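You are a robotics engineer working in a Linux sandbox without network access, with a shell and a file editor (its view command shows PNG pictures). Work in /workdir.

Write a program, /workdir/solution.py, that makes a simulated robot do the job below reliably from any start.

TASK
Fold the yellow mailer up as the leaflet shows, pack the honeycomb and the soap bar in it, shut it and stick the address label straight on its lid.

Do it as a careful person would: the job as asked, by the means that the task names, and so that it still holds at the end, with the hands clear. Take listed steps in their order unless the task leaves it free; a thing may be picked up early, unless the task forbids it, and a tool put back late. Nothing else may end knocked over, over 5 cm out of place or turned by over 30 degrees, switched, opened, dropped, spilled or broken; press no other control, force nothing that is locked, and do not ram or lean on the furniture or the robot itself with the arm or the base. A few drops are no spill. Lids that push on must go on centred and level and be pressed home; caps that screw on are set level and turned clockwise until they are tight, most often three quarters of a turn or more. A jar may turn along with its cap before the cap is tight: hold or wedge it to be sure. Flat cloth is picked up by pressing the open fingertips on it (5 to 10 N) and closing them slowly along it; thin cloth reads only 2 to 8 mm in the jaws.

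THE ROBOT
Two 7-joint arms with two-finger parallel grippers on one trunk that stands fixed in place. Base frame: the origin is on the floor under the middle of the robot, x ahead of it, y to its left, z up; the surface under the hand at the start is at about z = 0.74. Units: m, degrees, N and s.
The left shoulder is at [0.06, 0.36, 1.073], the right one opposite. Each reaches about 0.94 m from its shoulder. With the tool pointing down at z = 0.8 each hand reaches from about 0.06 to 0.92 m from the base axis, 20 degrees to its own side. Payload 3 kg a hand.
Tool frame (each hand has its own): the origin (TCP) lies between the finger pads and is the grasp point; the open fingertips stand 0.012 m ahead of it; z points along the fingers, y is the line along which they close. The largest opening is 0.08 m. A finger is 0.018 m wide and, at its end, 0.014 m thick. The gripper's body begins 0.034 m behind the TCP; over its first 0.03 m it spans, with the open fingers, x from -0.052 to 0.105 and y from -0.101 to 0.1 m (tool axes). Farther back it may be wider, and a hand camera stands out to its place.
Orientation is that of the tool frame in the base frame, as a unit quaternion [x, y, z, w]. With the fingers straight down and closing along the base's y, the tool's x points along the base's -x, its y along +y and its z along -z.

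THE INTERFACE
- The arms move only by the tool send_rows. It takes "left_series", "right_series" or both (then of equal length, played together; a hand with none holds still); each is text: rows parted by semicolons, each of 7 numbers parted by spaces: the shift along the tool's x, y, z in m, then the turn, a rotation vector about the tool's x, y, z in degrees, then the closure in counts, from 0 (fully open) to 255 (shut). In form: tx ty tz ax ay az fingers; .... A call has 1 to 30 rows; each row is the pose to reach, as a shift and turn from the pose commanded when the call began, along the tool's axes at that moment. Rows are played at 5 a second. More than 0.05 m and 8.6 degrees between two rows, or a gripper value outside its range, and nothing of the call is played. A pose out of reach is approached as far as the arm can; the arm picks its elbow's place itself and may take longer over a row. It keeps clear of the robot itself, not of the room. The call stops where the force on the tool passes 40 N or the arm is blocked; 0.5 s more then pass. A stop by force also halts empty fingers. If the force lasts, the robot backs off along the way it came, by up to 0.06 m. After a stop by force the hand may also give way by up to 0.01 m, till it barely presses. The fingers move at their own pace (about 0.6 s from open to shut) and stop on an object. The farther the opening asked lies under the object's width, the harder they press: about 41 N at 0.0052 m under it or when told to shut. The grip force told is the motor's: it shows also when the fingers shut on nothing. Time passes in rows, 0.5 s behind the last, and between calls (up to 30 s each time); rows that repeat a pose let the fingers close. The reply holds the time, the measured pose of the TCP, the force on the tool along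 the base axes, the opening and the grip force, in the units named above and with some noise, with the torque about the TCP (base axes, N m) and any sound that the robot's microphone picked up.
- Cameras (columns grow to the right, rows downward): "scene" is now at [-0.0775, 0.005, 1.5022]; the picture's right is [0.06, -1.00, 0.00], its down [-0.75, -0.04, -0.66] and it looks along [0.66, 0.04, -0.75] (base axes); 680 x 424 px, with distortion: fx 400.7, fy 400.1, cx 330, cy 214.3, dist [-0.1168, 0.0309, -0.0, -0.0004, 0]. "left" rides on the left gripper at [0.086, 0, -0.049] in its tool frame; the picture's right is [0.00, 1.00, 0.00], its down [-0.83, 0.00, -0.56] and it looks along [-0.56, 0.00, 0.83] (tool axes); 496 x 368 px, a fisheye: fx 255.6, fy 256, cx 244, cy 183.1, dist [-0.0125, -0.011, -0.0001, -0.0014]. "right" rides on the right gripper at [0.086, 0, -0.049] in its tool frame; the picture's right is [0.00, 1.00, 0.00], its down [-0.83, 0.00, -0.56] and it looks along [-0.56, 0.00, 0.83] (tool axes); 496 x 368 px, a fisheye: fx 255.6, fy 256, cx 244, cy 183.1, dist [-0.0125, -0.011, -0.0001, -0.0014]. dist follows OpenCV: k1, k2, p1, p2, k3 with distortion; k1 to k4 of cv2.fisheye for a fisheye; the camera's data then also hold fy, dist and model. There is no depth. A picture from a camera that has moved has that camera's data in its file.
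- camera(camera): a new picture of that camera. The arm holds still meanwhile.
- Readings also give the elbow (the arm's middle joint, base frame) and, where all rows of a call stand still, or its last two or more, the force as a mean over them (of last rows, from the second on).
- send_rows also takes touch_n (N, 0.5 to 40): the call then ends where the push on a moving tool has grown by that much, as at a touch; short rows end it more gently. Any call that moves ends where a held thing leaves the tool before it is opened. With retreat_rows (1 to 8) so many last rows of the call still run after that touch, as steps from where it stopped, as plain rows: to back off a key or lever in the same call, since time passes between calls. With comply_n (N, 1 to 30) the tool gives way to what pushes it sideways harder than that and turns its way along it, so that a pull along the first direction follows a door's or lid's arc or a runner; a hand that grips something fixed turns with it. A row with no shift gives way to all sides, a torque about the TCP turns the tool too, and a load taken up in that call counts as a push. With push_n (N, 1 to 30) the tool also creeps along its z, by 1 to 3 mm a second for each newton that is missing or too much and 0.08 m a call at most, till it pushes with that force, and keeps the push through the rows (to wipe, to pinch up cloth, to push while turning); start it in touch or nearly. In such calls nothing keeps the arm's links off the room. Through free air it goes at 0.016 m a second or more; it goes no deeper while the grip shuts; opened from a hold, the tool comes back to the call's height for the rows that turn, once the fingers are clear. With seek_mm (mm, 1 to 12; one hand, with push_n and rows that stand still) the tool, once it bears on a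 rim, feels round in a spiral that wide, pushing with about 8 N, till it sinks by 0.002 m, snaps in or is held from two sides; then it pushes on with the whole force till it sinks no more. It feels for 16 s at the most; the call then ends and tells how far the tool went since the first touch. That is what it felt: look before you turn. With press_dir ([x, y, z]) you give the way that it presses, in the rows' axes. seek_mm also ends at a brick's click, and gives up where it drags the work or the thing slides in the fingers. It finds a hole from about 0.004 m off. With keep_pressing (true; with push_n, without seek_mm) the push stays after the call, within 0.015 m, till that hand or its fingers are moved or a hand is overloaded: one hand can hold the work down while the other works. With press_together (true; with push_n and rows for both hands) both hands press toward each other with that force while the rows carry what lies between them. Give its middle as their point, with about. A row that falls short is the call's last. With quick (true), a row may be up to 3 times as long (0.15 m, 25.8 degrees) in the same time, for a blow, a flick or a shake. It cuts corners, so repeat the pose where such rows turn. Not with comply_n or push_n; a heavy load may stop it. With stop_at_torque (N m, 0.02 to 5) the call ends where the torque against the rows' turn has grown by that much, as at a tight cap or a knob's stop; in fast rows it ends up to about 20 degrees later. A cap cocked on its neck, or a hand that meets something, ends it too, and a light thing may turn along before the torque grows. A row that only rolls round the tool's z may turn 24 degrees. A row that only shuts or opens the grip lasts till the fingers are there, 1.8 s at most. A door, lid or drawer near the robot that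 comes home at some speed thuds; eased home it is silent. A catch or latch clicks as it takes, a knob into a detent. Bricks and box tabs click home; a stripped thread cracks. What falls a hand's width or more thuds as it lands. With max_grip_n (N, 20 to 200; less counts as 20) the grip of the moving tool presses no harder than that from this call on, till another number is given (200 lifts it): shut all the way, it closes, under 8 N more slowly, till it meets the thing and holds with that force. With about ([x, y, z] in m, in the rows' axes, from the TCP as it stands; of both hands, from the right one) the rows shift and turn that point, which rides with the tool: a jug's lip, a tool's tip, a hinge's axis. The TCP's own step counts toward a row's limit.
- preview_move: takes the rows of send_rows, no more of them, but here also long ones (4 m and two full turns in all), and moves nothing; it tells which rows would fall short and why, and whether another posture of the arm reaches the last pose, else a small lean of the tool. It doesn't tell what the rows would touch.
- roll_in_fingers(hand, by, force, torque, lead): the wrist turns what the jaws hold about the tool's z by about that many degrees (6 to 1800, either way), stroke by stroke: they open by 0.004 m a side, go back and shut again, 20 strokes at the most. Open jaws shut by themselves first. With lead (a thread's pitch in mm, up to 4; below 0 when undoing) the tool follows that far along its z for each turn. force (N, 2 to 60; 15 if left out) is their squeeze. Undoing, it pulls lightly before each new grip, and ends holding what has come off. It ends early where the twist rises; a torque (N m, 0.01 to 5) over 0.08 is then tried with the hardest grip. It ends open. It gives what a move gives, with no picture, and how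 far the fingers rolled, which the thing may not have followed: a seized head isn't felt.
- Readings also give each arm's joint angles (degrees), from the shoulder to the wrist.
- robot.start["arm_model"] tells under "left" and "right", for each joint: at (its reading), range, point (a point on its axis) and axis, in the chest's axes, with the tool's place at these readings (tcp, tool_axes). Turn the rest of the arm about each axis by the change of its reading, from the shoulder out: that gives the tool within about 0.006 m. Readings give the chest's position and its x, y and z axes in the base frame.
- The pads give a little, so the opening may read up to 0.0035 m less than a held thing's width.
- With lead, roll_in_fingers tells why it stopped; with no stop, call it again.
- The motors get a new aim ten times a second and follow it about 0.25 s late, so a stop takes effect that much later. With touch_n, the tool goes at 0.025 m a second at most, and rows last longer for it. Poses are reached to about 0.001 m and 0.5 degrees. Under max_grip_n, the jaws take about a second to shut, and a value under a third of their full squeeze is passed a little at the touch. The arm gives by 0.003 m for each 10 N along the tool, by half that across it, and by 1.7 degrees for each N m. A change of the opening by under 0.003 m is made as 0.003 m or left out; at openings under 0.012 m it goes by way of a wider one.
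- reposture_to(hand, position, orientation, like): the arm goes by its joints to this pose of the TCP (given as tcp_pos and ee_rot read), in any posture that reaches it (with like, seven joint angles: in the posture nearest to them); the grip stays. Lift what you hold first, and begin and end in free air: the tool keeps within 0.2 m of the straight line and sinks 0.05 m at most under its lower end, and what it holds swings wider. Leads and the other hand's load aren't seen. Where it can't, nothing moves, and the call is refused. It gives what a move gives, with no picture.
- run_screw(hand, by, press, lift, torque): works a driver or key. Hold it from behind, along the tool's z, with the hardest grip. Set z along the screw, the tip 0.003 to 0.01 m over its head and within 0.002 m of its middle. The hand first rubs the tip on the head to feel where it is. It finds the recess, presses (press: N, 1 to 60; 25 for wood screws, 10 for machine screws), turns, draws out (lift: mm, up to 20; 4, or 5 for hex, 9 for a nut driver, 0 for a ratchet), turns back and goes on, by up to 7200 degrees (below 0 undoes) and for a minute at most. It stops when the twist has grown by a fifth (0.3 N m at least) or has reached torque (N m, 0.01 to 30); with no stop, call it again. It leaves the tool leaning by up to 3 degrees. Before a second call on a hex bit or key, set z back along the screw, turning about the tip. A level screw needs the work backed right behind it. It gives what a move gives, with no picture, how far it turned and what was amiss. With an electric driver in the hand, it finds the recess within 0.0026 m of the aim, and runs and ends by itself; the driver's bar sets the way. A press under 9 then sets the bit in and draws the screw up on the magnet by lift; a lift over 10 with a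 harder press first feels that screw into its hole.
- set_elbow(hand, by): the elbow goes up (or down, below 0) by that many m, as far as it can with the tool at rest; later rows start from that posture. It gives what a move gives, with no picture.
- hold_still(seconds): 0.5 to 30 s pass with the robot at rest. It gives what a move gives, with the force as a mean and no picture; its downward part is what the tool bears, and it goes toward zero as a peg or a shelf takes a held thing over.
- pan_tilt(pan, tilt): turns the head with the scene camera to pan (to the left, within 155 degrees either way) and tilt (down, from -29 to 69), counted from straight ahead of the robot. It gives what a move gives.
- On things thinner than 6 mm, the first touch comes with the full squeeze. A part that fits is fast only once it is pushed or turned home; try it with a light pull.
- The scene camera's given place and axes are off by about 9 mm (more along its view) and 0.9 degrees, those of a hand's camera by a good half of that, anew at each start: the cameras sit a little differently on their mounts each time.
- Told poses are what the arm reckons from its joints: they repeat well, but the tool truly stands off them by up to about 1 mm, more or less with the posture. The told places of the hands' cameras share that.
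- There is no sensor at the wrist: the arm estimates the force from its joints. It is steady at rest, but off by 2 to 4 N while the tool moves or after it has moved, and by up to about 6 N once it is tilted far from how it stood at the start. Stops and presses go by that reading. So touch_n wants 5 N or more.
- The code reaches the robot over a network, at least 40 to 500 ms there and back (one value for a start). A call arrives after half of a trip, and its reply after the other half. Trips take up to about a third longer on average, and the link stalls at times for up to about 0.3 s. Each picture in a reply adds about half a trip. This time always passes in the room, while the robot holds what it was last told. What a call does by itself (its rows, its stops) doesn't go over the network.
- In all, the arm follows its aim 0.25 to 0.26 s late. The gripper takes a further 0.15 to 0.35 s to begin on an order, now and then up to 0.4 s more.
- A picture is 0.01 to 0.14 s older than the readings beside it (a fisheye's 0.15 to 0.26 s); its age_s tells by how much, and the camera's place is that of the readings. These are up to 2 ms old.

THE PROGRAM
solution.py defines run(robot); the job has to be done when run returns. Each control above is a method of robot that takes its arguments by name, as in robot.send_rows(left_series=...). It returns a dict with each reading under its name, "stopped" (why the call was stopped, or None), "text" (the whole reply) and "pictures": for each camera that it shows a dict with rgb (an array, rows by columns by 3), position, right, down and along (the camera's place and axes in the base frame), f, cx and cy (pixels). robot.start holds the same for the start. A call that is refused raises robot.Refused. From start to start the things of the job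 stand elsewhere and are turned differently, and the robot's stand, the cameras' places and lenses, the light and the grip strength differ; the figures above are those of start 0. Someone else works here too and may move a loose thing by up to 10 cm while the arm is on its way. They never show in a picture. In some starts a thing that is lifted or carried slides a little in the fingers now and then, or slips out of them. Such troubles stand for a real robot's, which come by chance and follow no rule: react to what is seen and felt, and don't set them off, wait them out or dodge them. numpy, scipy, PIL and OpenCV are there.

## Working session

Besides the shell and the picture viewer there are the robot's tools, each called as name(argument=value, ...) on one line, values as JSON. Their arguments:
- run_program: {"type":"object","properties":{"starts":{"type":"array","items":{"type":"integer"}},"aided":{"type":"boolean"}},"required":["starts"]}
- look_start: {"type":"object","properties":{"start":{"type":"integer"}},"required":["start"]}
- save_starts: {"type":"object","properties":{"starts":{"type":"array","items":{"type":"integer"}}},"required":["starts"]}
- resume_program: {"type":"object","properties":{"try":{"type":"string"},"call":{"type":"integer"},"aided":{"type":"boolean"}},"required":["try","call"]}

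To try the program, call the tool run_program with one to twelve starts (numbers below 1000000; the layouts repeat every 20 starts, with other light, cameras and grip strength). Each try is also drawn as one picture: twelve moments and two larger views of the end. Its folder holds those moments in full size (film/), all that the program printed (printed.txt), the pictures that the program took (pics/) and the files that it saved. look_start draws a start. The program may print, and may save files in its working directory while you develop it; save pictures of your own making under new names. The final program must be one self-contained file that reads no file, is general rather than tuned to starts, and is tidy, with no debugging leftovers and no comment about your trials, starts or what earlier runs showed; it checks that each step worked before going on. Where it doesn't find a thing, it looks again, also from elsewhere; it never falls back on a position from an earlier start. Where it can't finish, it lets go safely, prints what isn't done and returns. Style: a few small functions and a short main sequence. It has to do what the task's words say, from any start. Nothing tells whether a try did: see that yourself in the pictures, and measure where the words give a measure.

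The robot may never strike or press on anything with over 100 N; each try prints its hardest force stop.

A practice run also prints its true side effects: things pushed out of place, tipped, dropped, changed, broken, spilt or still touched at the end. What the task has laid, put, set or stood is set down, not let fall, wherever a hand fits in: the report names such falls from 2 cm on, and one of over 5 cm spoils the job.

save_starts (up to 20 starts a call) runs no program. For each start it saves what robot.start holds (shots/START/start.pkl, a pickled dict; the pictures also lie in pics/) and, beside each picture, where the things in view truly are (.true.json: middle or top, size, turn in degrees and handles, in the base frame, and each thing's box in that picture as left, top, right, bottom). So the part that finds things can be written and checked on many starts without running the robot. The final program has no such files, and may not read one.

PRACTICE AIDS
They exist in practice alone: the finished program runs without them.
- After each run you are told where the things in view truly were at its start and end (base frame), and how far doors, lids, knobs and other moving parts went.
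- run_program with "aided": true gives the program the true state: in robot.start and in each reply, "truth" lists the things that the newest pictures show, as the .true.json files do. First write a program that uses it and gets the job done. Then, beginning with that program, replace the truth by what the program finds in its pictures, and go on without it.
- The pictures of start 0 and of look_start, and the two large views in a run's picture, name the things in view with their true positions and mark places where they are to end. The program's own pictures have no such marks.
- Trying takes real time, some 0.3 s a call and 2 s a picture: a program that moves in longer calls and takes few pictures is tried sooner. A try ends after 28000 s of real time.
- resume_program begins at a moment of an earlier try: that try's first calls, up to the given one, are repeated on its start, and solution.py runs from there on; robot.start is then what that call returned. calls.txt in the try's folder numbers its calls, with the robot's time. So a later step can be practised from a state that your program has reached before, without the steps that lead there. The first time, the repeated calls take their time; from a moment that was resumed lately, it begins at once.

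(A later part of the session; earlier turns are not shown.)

View /tmp/m.png

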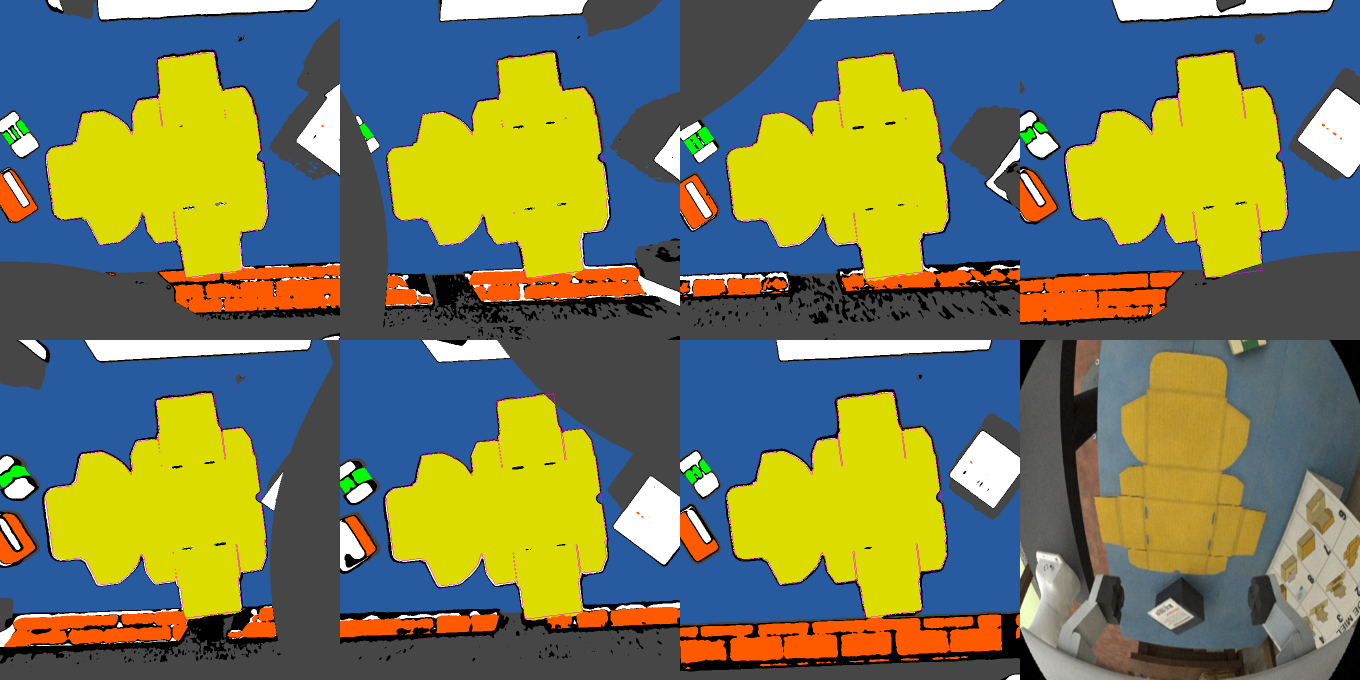

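```bash
cd /workdir && wc -l src/*.py && cat src/a_*.py src/b_*.py src/c_*.py
```

```text
  125 src/a_base.py
  258 src/b_sight.py
  180 src/c_rig.py
  126 src/d_find.py
  111 src/e_room.py
   71 src/f_walls.py
  195 src/g_sides.py
   89 src/h_lid.py
   77 src/i_label.py
   28 src/m_main.py
  107 src/z_debug.py
 1367 total
"""Folds the mailer, packs the honeycomb and the soap bar, shuts the lid and labels it.

Lengths are in mm and angles in degrees. The mailer's frame has its origin on the table under
the middle of its base, u to the right, v toward the lid and w up. Hand poses are written for
the right hand; the left hand plays them mirrored, so +u is always the hand's own side.
"""
import cv2
import numpy as np
from scipy import ndimage
from scipy.optimize import least_squares
from scipy.spatial.transform import Rotation

TABLE = 740
U, V, W = np.eye(3)


class Trouble(Exception):
    """A step did not work."""


def need(condition, what):
    if not condition:
        raise Trouble(what)


# ---------------------------------------------------------------- geometry

def sin(angle):
    return np.sin(np.radians(angle))


def cos(angle):
    return np.cos(np.radians(angle))


def length(vector):
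    return np.linalg.norm(vector)


def wrap(angle, period=360):
    return (angle + period / 2) % period - period / 2


def turn(axis, angle=1):
    return Rotation.from_rotvec(np.multiply(axis, angle), degrees=True).as_matrix()


def turn_vector(start, end):
    return Rotation.from_matrix(start.T @ end).as_rotvec(degrees=True)


def span(start, end, step):
    """Values from behind start up to end, at most step apart."""
    return np.linspace(start, end, int(np.ceil(abs(end - start) / step)) + 1)[1:]


class Pose:
    """A place p with axes R; for a hand also the gap between its jaws (None: as it is)."""

    def __init__(self, p=(0, 0, 0), R=np.eye(3), gap=None):
        self.p, self.R, self.gap = np.array(p, float), R, gap

    def __mul__(self, other):
        return Pose(self.points(other.p), self.R @ other.R, other.gap)

    def points(self, points):
        return np.asarray(points) @ self.R.T + self.p

    def inverse(self):
        return Pose(-self.R.T @ self.p, self.R.T)

    def moved(self, u=0, v=0, w=0):
        return Pose(self.p + (u, v, w), self.R, self.gap)

    def back(self, by):
        return Pose(self.p - by * self.R[:, 2], self.R, self.gap)

    def jaws(self, gap):
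        return Pose(self.p, self.R, gap)

    def distance(self, other):
        return length(self.p - other.p) + length(turn_vector(self.R, other.R))

    def mirrored(self, side):
        return Pose(self.p * (side, 1, 1), np.diag([side, 1, 1]) @ self.R @ np.diag([1, side, 1]), self.gap)

    @property
    def slope(self):
        """The slope of a card that rises between the jaws."""
        return np.degrees(np.arctan2(-self.R[1, 1], -self.R[2, 1]))

    @property
    def yaw(self):
        return np.degrees(np.arctan2(self.R[1, 0], self.R[0, 0]))


def on_table(x, y, yaw=-90, height=0):
    return Pose((x, y, TABLE + height), turn(W, yaw))


def hinged(point, axis, angle):
    """The motion that turns things about a line."""
    return Pose(point - turn(axis, angle) @ point, turn(axis, angle))


def rising(slope):
    """The direction of a card that rises at slope from a crease along u, toward -v."""
    return np.array([0, -cos(slope), sin(slope)])


def leaning(toward=0, lean=0):
    """Tool axes of a hand that points down and leans, camera first, toward a bearing."""
    return turn(W, toward) @ turn(V, lean) @ turn(U, 180)


def astride(slope=90, lean=0):
    """Tool axes for jaws astride a rising card."""
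    return turn(U, 90 - slope) @ leaning(0, lean)


def tip(point, axes, gap=None, spot=(0, 0, 12)):
    """The pose that has a spot of the tool, by default the middle of its tips, at point."""
    return Pose(point - axes @ spot, axes, gap)


# ---------------------------------------------------------------- shapes

def slab(outline, top, foot=0):
    return np.array([(u, v, w) for w in (foot, top) for u, v in outline], float)


def oblong(u0, u1, v0, v1):
    return [(u0, v0), (u1, v0), (u1, v1), (u0, v1)]


def block(size):
    return [slab(oblong(-size[0] / 2, size[0] / 2, -size[1] / 2, size[1] / 2), size[2])]


# panel: the panel it hangs on, a point and the direction of its crease, its outline when flat
PANELS = {
    'base': (None, (0, 0), U, oblong(-88.5, 88.5, -61.5, 61.5)),
    'front': ('base', (0, -61.5), -U, oblong(-85, 85, -123.5, -61.5)),
    'back': ('base', (0, 61.5), U, oblong(-85, 85, 61.5, 124)),
    'lid': ('back', (0, 124), U, oblong(-77, 77, 124, 244)),
    'tuck': ('lid', (0, 244), U, [(-72, 244), (72, 244), (72, 287), (60, 299), (-60, 299), (-72, 287)]),
}
SIDE_PANELS = {
    'front ear': ('front', 85, [(85, -65), (142, -65), (142, -105), (117, -119), (85, -120)]),
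    'back ear': ('back', 85, [(85, 65), (142, 65), (142, 106), (117, 120), (85, 121)]),
    'wing': ('lid', 77, [(77, 126), (100, 137), (118, 157), (131, 178), (131, 218), (77, 236)]),
    'outer wall': ('base', 88.5, oblong(88.5, 151.5, -62.5, 62.5)),
    'rim': ('{} outer wall', 151.5, oblong(151.5, 158.5, -59, 59)),
    'inner wall': ('{} rim', 158.5, oblong(158.5, 218, -57.5, 57.5)),
}
for _name, _side in (('left', -1), ('right', 1)):
    PANELS.update({f'{_name} {panel}': (parent.format(_name), (_side * u, 0), -_side * V, np.multiply(outline, (_side, 1)))
                   for panel, (parent, u, outline) in SIDE_PANELS.items()})
GOODS = {'honeycomb': (88, 55, 21), 'soap bar': (70, 45, 18)}
FEEDER = oblong(-60, 60, -50, 92)  # seen from above, about the middle of its label
LABEL_HEIGHT, TOP_THICKNESS = 75, 33


def panel_poses(folds):
    """How each panel has moved from where it lies in the flat blank, given the angles of the creases."""
    poses = {None: Pose()}
    for name, (parent, crease, axis, _) in PANELS.items():
        poses[name] = poses[parent] * hinged(np.array([*crease, 1.5]), axis, folds.get(name, 0))
    return poses


def mailer(folds):
    """The corners of each panel of the mailer."""
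    poses = panel_poses(folds)
    return [poses[name].points(slab(panel[3], 3)) for name, panel in PANELS.items()]


# ---------------------------------------------------------------- sight

def pixels(picture, rays):
    """Where rays, in the camera's axes, fall in its picture."""
    k, ahead = picture['dist'], np.maximum(rays[..., 2], 1)
    aside = np.hypot(rays[..., 0], rays[..., 1]) + 1e-9
    if picture['model'] == 'fisheye':
        r, terms = np.arctan2(aside, ahead), k[:4]
    else:
        r, terms = aside / ahead, (k[0], k[1], k[4])
    scale = r * np.polyval([*terms[::-1], 1], np.minimum(r * r, 2)) / aside
    return ((picture['f'] * scale * rays[..., 0] + picture['cx']).astype(np.float32),
            (picture['fy'] * scale * rays[..., 1] + picture['cy']).astype(np.float32))


def distance_to(mask):
    return cv2.distanceTransform(np.uint8(~mask), cv2.DIST_L2, cv2.DIST_MASK_PRECISE)


def grown(mask, by):
    return distance_to(mask) <= by


def shrunk(mask, by):
    return ~grown(~mask, by)


def opened(mask, by):
    return grown(shrunk(mask, by), by)


def closed(mask, by):
    return shrunk(grown(mask, by), by)


class View:
    """A picture laid on a level plane as a map of 1 mm cells, with its cells sorted by colour."""

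    def __init__(self, picture, mount, middle, reach, height=0):
        axes = np.column_stack([picture[axis] for axis in ('right', 'down', 'along')])
        self.eye, self.level = Pose(1000 * np.array(picture['position']), axes) * mount, TABLE + height
        self.corner = np.round(middle[:2]) - reach
        self.x, self.y = np.meshgrid(*(start + np.arange(2 * reach) for start in self.corner))
        rays = self.eye.inverse().points(np.dstack([self.x, self.y, np.full_like(self.x, self.level)]))
        rgb = cv2.remap(cv2.GaussianBlur(np.float32(picture['rgb']), (0, 0), 0.6), *pixels(picture, rays), cv2.INTER_LINEAR)
        rgb = np.where(rgb.min(2, keepdims=True) > 0, rgb, 0) + 8
        self.sort(rgb)

    def sort(self, rgb):
        """Colours are taken relative to the table top, the bluest large area in sight."""
        lit = rgb[::4, ::4][rgb[::4, ::4, 1] > 45]
        need(len(lit) > 100, 'the table is out of sight')
        blueness = np.log(lit[:, 2] / lit[:, 0])
        r, g, b = np.moveaxis(rgb / np.median(lit[blueness > np.percentile(blueness, 95) - 0.12], 0), 2, 0)
        warm, red, warmth = np.log(r / b), np.log(r / g), np.maximum(r, g) - b
        yellow = shrunk((warm > 1.15) & (red < 0.53) & (red > 0.2) & (g > 0.35), 2)
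        self.card = grown(yellow, 9) & (warmth > cv2.dilate(warmth * yellow, np.ones((19, 19))) / 2)
        self.table = (warm < 0.14) & (red < 0.09) & (g > 0.35) & (g < 1.45)
        self.green = (red < -0.02) & (warm - red > 0.25)
        self.orange = (red > 0.44) & (red > 0.24 + 0.15 * warm) & (g > 0.4)
        self.warm = (warmth > 0.27) | self.green
        self.white = (warm > 0.25) & (warm < 0.7) & (r > 1.4)
        self.dark = (warm < 0.45) & (r < 1.1)

    def cells(self, points, mount=Pose()):
        """Where points show on the map, if the camera sits off by mount."""
        rays = (self.eye * mount.inverse() * self.eye.inverse()).points(points) - self.eye.p
        return self.eye.p[:2] + rays[:, :2] * (self.level - self.eye.p[2]) / rays[:, 2:] - self.corner

    def shadow(self, solids, mount=Pose()):
        """The cells that convex solids cover."""
        mask = np.zeros(self.x.shape, np.uint8)
        for solid in solids:
            cv2.fillConvexPoly(mask, cv2.convexHull(np.int32(np.round(self.cells(solid, mount)))), 1)
        return mask > 0


def read(image, cells, outside=0):
    return ndimage.map_coordinates(image, cells.T[::-1], order=1, cval=outside)


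class Outline:
    """The border between a thing's cells and its background in a view."""

    def __init__(self, view, thing, background):
        self.view, self.thing, self.background = view, thing, background
        self.offset = cv2.GaussianBlur(distance_to(thing) - distance_to(~thing), (0, 0), 1)
        self.doubt = distance_to(thing) + distance_to(background)

    def search(self, solids, guess, turns):
        """The pose (x, y, yaw) at which solids cover the most of the thing, and the share that fits."""
        field = cv2.resize(np.float32(self.thing) - self.background, None, fx=0.25, fy=0.25, interpolation=cv2.INTER_AREA)
        best = (-np.inf, None)
        for yaw in guess[2] + np.array(turns):
            shadow = self.view.shadow([on_table(*guess[:2], yaw).points(solid) for solid in solids])
            shape = np.float32(shadow) * 2 - (distance_to(shadow) < 10)
            shape = cv2.resize(shape, field.shape, interpolation=cv2.INTER_AREA)
            left, top, width, height = cv2.boundingRect(np.uint8(shape != 0))
            score = cv2.filter2D(field, -1, shape[top:top + height, left:left + width], borderType=cv2.BORDER_CONSTANT)
            _, peak, _, cell = cv2.minMaxLoc(score / np.abs(shape).sum())
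            shift = 4 * (np.array(cell) - (left + width // 2, top + height // 2))
            best = max(best, (peak, (*(guess[:2] + shift), yaw)))
        return np.array(best[1]), best[0]

    def errors(self, solids, mount, slack):
        """A function that tells how far points of the solids' silhouette lie off the border."""
        cells, shadow = self.view.cells(np.vstack(solids), mount), np.float32(self.view.shadow(solids, mount))
        picks, first = [], 0
        for solid in solids:
            ring = first + cv2.convexHull(np.float32(cells[first:first + len(solid)]), returnPoints=False).ravel()
            picks += [(i, j, t) for i, j in zip(ring, np.roll(ring, -1))
                      for t in np.arange(4, length(cells[j] - cells[i]) - 4, 4) / length(cells[j] - cells[i])]
            first += len(solid)
        i, j, t = (np.array(column) for column in zip(*picks))
        spots, along = cells[i] + t[:, None] * (cells[j] - cells[i]), cells[j] - cells[i]
        outward = along[:, ::-1] * (1, -1) / np.linalg.norm(along, axis=1, keepdims=True)
        keep = (read(shadow, spots + 3 * outward) + read(shadow, spots + 8 * outward) == 0) & (
            read(self.doubt, spots, 999) < slack)
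        i, j, t = i[keep], j[keep], t[keep, None]

        def errors(solids, mount):
            cells = self.view.cells(np.vstack(solids), mount)
            return read(self.offset, cells[i] + t * (cells[j] - cells[i]))
        return errors


def fit(outlines, model, start, spread):
    """Fits model(values), which gives solids and a camera mount for each outline, to the outlines.

    Returns the values and the errors that are left in each outline."""
    values = start = np.array(start, float)
    for slack in (40, 22, 13):
        solids, mounts = model(values)
        gauges = [outline.errors(solids, mount, slack) for outline, mount in zip(outlines, mounts)]

        def errors(values):
            solids, mounts = model(values)
            return [gauge(solids, mount) for gauge, mount in zip(gauges, mounts)]

        def slopes(values):
            return np.column_stack([(misfit(values + d) - misfit(values - d)) / (2 * d.sum()) for d in np.diag(spread) / 100])

        def misfit(values):
            return np.concatenate([*errors(values), 2 * (values - start) / spread])
        values = least_squares(misfit, values, slopes, loss='cauchy', f_scale=(slack / 12) ** 2, x_scale=spread, max_nfev=12).x
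    return values, errors(values)


def locate(outlines, shape, guess, turns, loose=()):
    """Finds shape(*loose values) near guess. Returns (x, y, yaw, *loose values) and the share that fits."""
    def model(values):
        return [on_table(*values[:3]).points(solid) for solid in shape(*values[3:])], [Pose()] * len(outlines)
    rough, share = outlines[0].search(shape(*loose), np.array(guess, float), turns)
    values, _ = fit(outlines, model, [*rough, *loose], [30, 30, 10] + [30] * len(loose))
    return values, share


def camera_mounts(views, middle):
    """How each camera sits off its told place, from (camera, view) pairs that show the flat blank."""
    names, blank = sorted({name for name, _ in views}), mailer({})
    outlines = [Outline(view, view.card, view.table) for _, view in views]
    seen = [locate([outline], lambda: blank, (*middle, 0), range(0, 360, 10))[0] for outline in outlines]
    start = np.array([seen[0]] + [seen[0] * 0] * 2 * len(names))
    for (name, view), place in zip(views, seen):
        if name == 'scene':
            start[1 + 2 * names.index(name)] = view.eye.R.T @ (*(seen[0] - place)[:2], 0)

    def mounts(values):
        return {name: Pose(v[:3], turn(v[3:])) for name, v in zip(names, values[3:].reshape(-1, 6))}

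    def model(values):
        return [on_table(*values[:3]).points(solid) for solid in blank], [mounts(values)[name] for name, _ in views]
    spread = [50, 50, 10] + sum(([8] * 3 + [1.5] * 3 if name == 'scene' else [4] * 3 + [0.5] * 3 for name in names), [])
    values, errors = fit(outlines, model, start.ravel(), spread)
    return mounts(values), values, errors


def find_good(view, name, edge, left_end):
    """The pose of the honeycomb or the soap bar on the table and the share that fits, or None."""
    card = grown(shrunk(view.card, 12), 16)
    free = ~card & (view.x > edge) & (view.x < edge + 520) & (view.y < left_end)
    green = opened(view.green & free, 2)
    if name == 'soap bar':
        blobs, _ = ndimage.label(opened(closed((view.white | green) & free, 4), 12))
        mark = np.float32((blobs > 0) & (np.bincount(blobs.ravel())[blobs] < 5500)) / 2 + green
    else:
        mark = np.float32(opened(view.orange & free, 2) & ~grown(green, 25))
    density = cv2.blur(mark, (41, 41))
    if density.max() < 0.2:
        return None
    row, column = np.unravel_index(density.argmax(), density.shape)
    near = np.hypot(view.x - view.x[row, column], view.y - view.y[row, column]) < (60 if name == 'soap bar' else 85)
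    thing = ndimage.binary_fill_holes(closed(view.warm & free & near, 3))
    outline = Outline(view, thing, view.table | card)
    place, share = locate([outline], lambda: block(GOODS[name]), (view.x[row, column], view.y[row, column], 0), range(0, 180, 10))
    return (on_table(*place[:2], wrap(place[2] + 60, 180) - 60), share) if share > 0.55 else None


def find_label(view):
    """The pose of the label's middle on a view's plane, its v pointing away from the robot, or None."""
    paper = ndimage.binary_fill_holes(closed(view.white, 3))
    sheet = [slab(oblong(-50, 50, -50, 50), view.level - TABLE, view.level - TABLE - 0.1)]
    place, share = locate([Outline(view, paper, (view.dark | view.table | view.card) & ~paper)], lambda: sheet, (view.x.mean(), view.y.mean(), -90), range(-45, 45, 6))
    return on_table(*place[:2], wrap(place[2] + 90, 90) - 90, view.level - TABLE), share


# ---------------------------------------------------------------- arms

ELBOW_HEIGHT = 1.04
ELBOW_OUT = [-70, 85, 90, 135, -60, 60, -40]


class Arm:
    """One arm. Its poses are given in the mailer's frame, mirrored for the left arm."""

    def __init__(self, rig, name):
        self.rig, self.name, self.side = rig, name, 1 if name == 'right' else -1
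        self.shoulder = 1000 * np.array(rig.robot.start['arm_model'][name]['point'][0][:2])
        self.aim, self.low_elbow = self.measured().jaws(self.opening), False

    def reading(self, what):
        return np.array(self.rig.reply[f'{self.name}_{what}'])

    def measured(self):
        return Pose(1000 * self.reading('tcp_pos'), Rotation.from_quat(self.reading('ee_rot')).as_matrix())

    def sync(self):
        self.aim = self.measured().jaws(self.aim.gap)

    def world(self, pose):
        return self.rig.box * pose.mirrored(self.side)

    def local(self, pose):
        return (self.rig.box.inverse() * pose).mirrored(self.side)

    def at(self, frame, pose):
        """A pose given in another frame than the mailer's."""
        return self.local(frame * pose.mirrored(self.side))

    @property
    def here(self):
        return self.local(self.aim)

    @property
    def lag(self):
        """How far the hand is pushed off its aim: about 1 mm for every 3 N."""
        return self.local(self.measured()).p - self.here.p

    @property
    def opening(self):
        return 1000 * self.reading('opening')

    def rows(self, poses, step, turn_step):
        """Poses in the base frame, cut into rows."""
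        rows = [self.aim]
        for goal in poses:
            last, twist = rows[-1], turn_vector(rows[-1].R, goal.R)
            count = max(1, np.ceil(length(goal.p - last.p) / step), np.ceil(length(twist) / turn_step))
            rows += [Pose(last.p + share * (goal.p - last.p), last.R @ turn(twist, share), last.gap if goal.gap is None else goal.gap)
                     for share in np.arange(1, count + 1) / count]
        return rows[1:]

    def series(self, rows):
        steps = [self.aim.inverse() * row for row in rows]
        return '; '.join(' '.join(f'{number:.5f}' for number in (*step.p / 1000, *turn_vector(np.eye(3), step.R)))
                         + f' {np.clip(255 * (1 - step.gap / 80), 0, 255):.0f}' for step in steps)

    def go(self, *poses, **options):
        return self.rig.go({self: poses}, **options)

    def jaws(self, gap, rows=4, **options):
        self.go(*[self.here.jaws(gap)] * rows, **options)

    def feel(self, goal, give, step=2):
        """Creeps toward goal until the hand lags by give. Tells whether it met something."""
        start = self.here
        for share in span(0, 1, step / length(goal.p - start.p)):
            self.go(Pose(start.p + share * (goal.p - start.p), goal.R))
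            if self.lag @ (start.p - goal.p) > give * length(goal.p - start.p):
                return True
        return False

    def reach(self, pose):
        """How far a pose lies from the shoulder, seen from above."""
        return length(self.world(pose).p[:2] - self.shoulder)

    def near_lock(self):
        """With the elbow high the wrist gets nearly straight, and its joints then run to their limits."""
        return self.reading('joint angles')[5] < 60

    def can_follow(self, poses):
        rows = [self.world(pose).jaws(self.aim.gap) for pose in poses]
        text = self.rig.robot.preview_move(**{f'{self.name}_series': self.series(rows)})['text']
        return 'fall short' not in text

    def set_elbow(self, height=ELBOW_HEIGHT):
        """Takes the elbow to a height, but no lower than the shoulder's second joint has room for."""
        by = float(max(height - self.reading('elbow')[2], 0.3 * sin(abs(self.reading('joint angles')[1]) - 91)))
        if abs(by) > 0.02:
            self.rig.reply = self.rig.robot.set_elbow(hand=self.name, by=by)
            if 'out of reach' in self.rig.reply['text']:
                self.sync()

    def swing_to(self, pose, like=ELBOW_OUT):
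        """Goes to a pose by the joints, through free air. Tells whether the arm can."""
        goal = self.world(pose)
        try:
            self.rig.reply = self.rig.robot.reposture_to(
                hand=self.name, position=(goal.p / 1000).tolist(), like=list(like),
                orientation=Rotation.from_matrix(goal.R).as_quat().tolist())
        except self.rig.robot.Refused:
            return False
        self.sync()
        self.low_elbow = like is ELBOW_OUT
        return not self.rig.reply['stopped']


class Rig:
    """The robot, and what it knows of the table and the mailer."""

    def __init__(self, robot):
        self.robot, self.reply, self.box, self.clicks = robot, robot.start, on_table(0, 0), 0
        self.arms = self.left, self.right = Arm(self, 'left'), Arm(self, 'right')
        self.mounts = dict.fromkeys(('scene', 'left', 'right'), Pose())
        self.edge = self.left_end = self.feeder_side = None
        self.folds = {}

    def other(self, arm):
        return self.left if arm is self.right else self.right

    def wait(self, seconds):
        self.reply = self.robot.hold_still(seconds=seconds)
        self.listen()

    def listen(self):
        self.clicks += sum(line.count('click') for line in self.reply['text'].splitlines() if 'heard' in line)

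    def picture(self, camera):
        self.wait(0.5)
        return self.robot.camera(camera=camera)['pictures'][camera]

    def view(self, camera, middle, reach, height=0):
        return View(self.picture(camera), self.mounts[camera], middle, reach, height)

    def go(self, paths, step=40, turn_step=8, harmless=('short by',), **options):
        """Plays a list of poses for one arm or for both. After a harmless stop the arms go on, once."""
        rows = {arm: arm.rows([arm.world(pose) for pose in poses], step, turn_step) for arm, poses in paths.items()}
        count = max(map(len, rows.values()))
        rows = {arm: own + own[-1:] * (count - len(own)) for arm, own in rows.items()}
        done = 0
        while done < count:
            end = done + 1
            while end < min(count, done + 24) and all(
                    length(turn_vector(arm.aim.R, own[end].R)) < (23 if arm.near_lock() else 46) for arm, own in rows.items()):
                end += 1
            idle = {arm: [arm.here] for arm in self.arms if arm not in rows}
            hitch = self.send({arm: own[done:end] for arm, own in rows.items()}, options)
            if hitch:
                need(any(reason in hitch for reason in harmless), hitch)
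                reached = done + np.argmin([sum(own[i].distance(arm.aim) for arm, own in rows.items()) for i in range(done, end)])
                rest = {arm: [arm.local(row) for row in own[reached:]] for arm, own in rows.items()}
                return self.go({**rest, **(idle if self.reply['stopped'] else {})}, step, turn_step, (), **options)
            done = end

    def send(self, rows, options):
        """One call. Returns why it did not reach its last row, if it did not."""
        self.reply = self.robot.send_rows(**{f'{arm.name}_series': arm.series(own) for arm, own in rows.items()}, **options)
        lines, hitch = self.reply['text'].splitlines(), self.reply['stopped']
        self.listen()
        for arm, own in rows.items():
            arm.aim = own[-1]
        if hitch:
            for arm in self.arms:
                arm.sync()
            return ' '.join(line for line in lines if 'stopped' in line) or hitch
        for arm in rows:
            short = ' '.join(line for line in lines if f'{arm.name} hand out of reach' in line)
            if short:
                hitch = short
                arm.sync()
                arm.set_elbow(ELBOW_HEIGHT + 0.06)
            elif arm.low_elbow and (arm.near_lock() or abs(arm.reading('joint angles')[1]) > 96):
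                arm.set_elbow()
        return hitch
```

```bash
cd /workdir && cat src/d_*.py src/e_*.py
```

```text
# ---------------------------------------------------------------- finding things

REST = tip((520, 420, 330), leaning())
LOOKOUT = tip((180, 0, 240), leaning())


def rise(rig, height, *arms):
    rig.go({arm: [arm.here.moved(w=max(0, height - arm.here.p[2]))] for arm in arms or rig.arms})


def rest(rig, *arms):
    """Takes hands up and out to the sides, where they hide nothing."""
    rise(rig, 240, *arms)
    rig.go({arm: [arm.at(on_table(0, 0), REST)] for arm in arms or rig.arms})


def blank_in_sight(rig):
    view = rig.view('scene', (600, 50), 550)
    place, share = locate([Outline(view, view.card, view.table)], lambda: mailer({}), (600, 50, 0), range(0, 360, 10))
    need(share > 0.6, 'the flat blank is not in sight')
    return on_table(*place)


def calibrate(rig):
    """Looks at the flat blank from seven places and learns how the cameras really sit."""
    before = blank_in_sight(rig)
    middle, views = before.points((0, 60, 0))[:2], []
    for arm in rig.arms:
        for bearing in (-70, -10, 50):
            lookout = tip((105 * cos(bearing), 105 * sin(bearing), 280), leaning(bearing))
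            arm.go(arm.at(on_table(min(middle[0], 620), middle[1]), lookout))
            views.append((arm.name, rig.view(arm.name, middle, 340)))
        rest(rig, arm)
    need(before.distance(blank_in_sight(rig)) < 4, 'the blank does not lie still')
    mounts, place, errors = camera_mounts(views + [('scene', rig.view('scene', middle, 340))], middle)
    need(np.median(np.abs(np.concatenate(errors))) < 1.5, 'the cameras disagree')
    rig.mounts, rig.box = mounts, on_table(*place[:3])


def measure_table(rig):
    """Finds the table's near edge and left end, and how far the label feeder stands in."""
    def filled(counts):
        return np.flatnonzero(counts > 0.4 * np.percentile(counts, 80))
    under = rig.view('scene', (600, 150), 550, -TOP_THICKNESS)
    rig.edge = under.x[0, filled(under.table.sum(0))[0]]
    top = rig.view('scene', (rig.edge + 250, 500), 250)
    rig.left_end = top.y[filled(top.table.sum(1))[-1], 0]
    rig.feeder_side = look_for_label(rig).points(slab(FEEDER, 0))[:, 1].max()


def survey(rig):
    rig.reply = rig.robot.pan_tilt(pan=0, tilt=52)
    rise(rig, 330)
    for arm in rig.arms:
        need(arm.swing_to(REST), 'an arm cannot get out of the way')
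    persist(rig, calibrate)
    measure_table(rig)


def persist(rig, step, *details, tries=4):
    """Runs a step; if it fails, lets go and runs it afresh."""
    for _ in range(tries - 1):
        try:
            return step(rig, *details)
        except Trouble:
            let_go(rig)
    return step(rig, *details)


def let_go(rig):
    """Opens the jaws a little and draws both hands back."""
    for arm in rig.arms:
        arm.sync()
        arm.jaws(min(80, arm.opening + 15))
        arm.go(arm.here.back(50), step=10)
    rest(rig)


def look_for_label(rig):
    label, share = find_label(rig.view('scene', (rig.edge + 170, -340), 260, LABEL_HEIGHT))
    need(share > 0.7, 'the label is not in sight')
    return label


def look_for_goods(rig):
    view = rig.view('scene', (rig.edge + 280, 340), 340, 15)
    found = {name: find_good(view, name, rig.edge, rig.left_end) for name in GOODS}
    return {name: seen[0] for name, seen in found.items() if seen}


def sight(rig, views, folds):
    """Finds the mailer near where it was, though its back wall and lid may stand a little otherwise."""
    loose = [name for name in ('back', 'lid') if name in folds]
    values, share = locate([Outline(view, view.card, view.table) for view in views],
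                           lambda *angles: mailer({**folds, **dict(zip(loose, angles))}),
                           (*rig.box.p[:2], rig.box.yaw), range(-40, 41, 5), [folds[name] for name in loose])
    need(share > 0.3, 'the mailer is not in sight')
    return on_table(*values[:3]), {**folds, **dict(zip(loose, values[3:]))}


def mailer_views(rig, *cameras):
    return [rig.view(camera, rig.box.points((0, 60, 0)), 380) for camera in cameras]


def crease_angle(views, place, folds, name):
    """The angle of a crease at which the mailer's shape fits the views best."""
    def overlap(angle):
        solids = [place.points(solid) for solid in mailer({**folds, name: angle})]
        return sum(np.sum(np.float32(view.card) - view.table, where=view.shadow(solids)) for view in views)
    return max(range(100, -21, -4), key=overlap)


def look(rig, *creases):
    """Finds the mailer with all three cameras, the hands above its sides. Returns the angles of some creases."""
    rise(rig, 240)
    x, y, _ = rig.box.points((0, 40, 0))
    rig.go({arm: [arm.at(on_table(min(x, 650), y), LOOKOUT)] for arm in rig.arms})
    views = mailer_views(rig, 'scene', 'left', 'right')
    rig.box, folds = sight(rig, views, rig.folds)
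    return [crease_angle(views, rig.box, folds, name) for name in creases]


def need_unmoved(rig):
    need(sight(rig, mailer_views(rig, 'scene'), rig.folds)[0].distance(rig.box) < 10, 'the mailer has been moved')


# ---------------------------------------------------------------- making room

def station(rig, side):
    """Where the mailer stands while a hand (1 right, -1 left) works beside it."""
    return on_table(np.clip(560, rig.edge + 90, rig.edge + 300), max(rig.feeder_side + (400 if side > 0 else 270), 0))


def good_grip(arm, good, name, lean=0, lift=0, gap=None):
    return arm.at(good, tip((0, 0, GOODS[name][2] - 10 + lift), leaning(0, lean), gap))


def easy_lean(arm, good, name):
    """The lean along a good that brings it within easy reach."""
    return min((0, -20, 20), key=lambda lean: max(225, abs(arm.reach(good_grip(arm, good, name, lean).back(200)) - 545)))


def pick(rig, name, good):
    """The left hand takes a good by its sides. Returns where the good lay and how the hand leans."""
    arm = rig.left
    lean = easy_lean(arm, good, name)
    arm.go(good_grip(arm, good, name, lean, 200, 80), good_grip(arm, good, name, lean, 100))
    found = find_good(rig.view('left', good.p, 170, 15), name, rig.edge, rig.left_end)
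    need(found and length(found[0].p - good.p) < 25, f'the {name} is not where it was')
    good = on_table(*found[0].p[:2], good.yaw + wrap(found[0].yaw - good.yaw, 180))
    arm.go(good_grip(arm, good, name, lean, 30), step=20)
    arm.go(good_grip(arm, good, name, lean), touch_n=10)
    arm.jaws(0, 8, max_grip_n=20)
    need(abs(arm.opening - GOODS[name][1]) < 6, f'the {name} is not in the jaws')
    return good, lean


def release_good(arm, pose):
    arm.go(pose, step=6)
    arm.jaws(arm.opening + 8)
    arm.go(arm.here.moved(w=100), step=20, max_grip_n=200)


def park_goods(rig):
    """Sets the goods down left of the mailer's ways."""
    arm, line = rig.left, min(max(station(rig, 1).p[1] + 230, station(rig, -1).p[1] + 335), rig.left_end - 90)
    spots = sorted((on_table(x, line + 45, 0) for x in rig.edge + np.arange(60, 400, 10)), key=lambda spot: abs(spot.p[0] - 480))
    for _ in range(5):
        goods = look_for_goods(rig)
        need(len(goods) == len(GOODS), 'a good is not in sight')
        astray = [name for name, good in goods.items()
                  if good.points(block(GOODS[name])[0])[:, 1].min() < line or easy_lean(arm, good, name)]
        if not astray:
            return
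        name = max(astray, key=lambda name: goods[name].p[1])
        spot = next(spot for spot in spots if all(length(spot.p - goods[other].p) > 115 for other in goods if other != name))
        good, lean = pick(rig, name, goods[name])
        arm.go(good_grip(arm, good, name, lean, 28), good_grip(arm, spot, name, lean, 28), step=20)
        release_good(arm, good_grip(arm, spot, name, lean))
        rest(rig, arm)
    raise Trouble('the goods do not stay where they are put')


def presser(u, v, w, toward=0, lean=22):
    """A shut hand with the low edge of its tips at a point."""
    return tip((u, v, w), leaning(toward, lean), 0, (9, 0, 12))


def drag_grip(rig, way, twist):
    """Where on the blank, in its frame, the two hands best press to take it along a way."""
    card = np.zeros((700, 700), np.uint8)
    for *_, outline in PANELS.values():
        cv2.fillPoly(card, [np.int32(outline) + 350], 1)
    margin = distance_to(~closed(card > 0, 3))

    def cost(grip):
        ends = grip.points([(-105, 0, 0), (105, 0, 0)])
        spots = np.array([place.points(ends)[:, :2] for place in way])
        reach = np.linalg.norm(spots - [arm.shoulder for arm in rig.arms], axis=2)
        return (30 * max(0, 22 - read(margin, ends[:, :2] + 350).min()) + 30 * max(0, rig.edge + 30 - spots[..., 0].min())
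                + max(150, np.abs(reach - 500).max()) + length(grip.p - (0, 60, 0)) / 5)
    return min((Pose((u, v, 0), turn(W, -90 - twist / 2 - rig.box.yaw)) for u in range(-60, 61, 10) for v in range(-20, 141, 10)), key=cost)


def drag(rig, way, twist):
    """Two fingertips press the flat blank and take it through the poses of a way."""
    grip = drag_grip(rig, [rig.box] + way, twist)

    def play(places, heights, step):
        rig.go({arm: [arm.at(place * grip, presser(105, 0, w, 0, 12)) for place in places for w in heights] for arm in rig.arms}, step)
    play([rig.box], (120, 25), 30)
    play([rig.box], (-3,), 5)
    need_unmoved(rig)
    play(way, (-3,), 10)
    rig.box = way[-1]
    play([rig.box], (25,), 10)


def lay_out(rig):
    """Turns the blank so that its front wall faces the robot and juts out over the table's edge."""
    y = station(rig, -1).p[1]
    goal = on_table(min(rig.edge + 101, max(560, rig.edge + 45)), y)
    for _ in range(8):
        look(rig)
        twist = wrap(goal.yaw - rig.box.yaw)
        if abs(twist) < 2.5 and abs(goal.p[0] - rig.box.p[0]) < 6 and abs(goal.p[1] - rig.box.p[1]) < 15:
            return
        if abs(twist) < 12:
            drag(rig, [goal], twist)
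            continue
        stroke = twist / np.ceil(abs(twist) / 80)
        way = [on_table(np.clip(600, rig.edge + 180, rig.edge + 250), y, rig.box.yaw + angle) * Pose((0, -60, 0))
               for angle in (0, *span(0, stroke, 4))]
        drag(rig, way + [goal.moved(15)] if stroke == twist else way, stroke)
    raise Trouble('the blank does not follow the hands')
```

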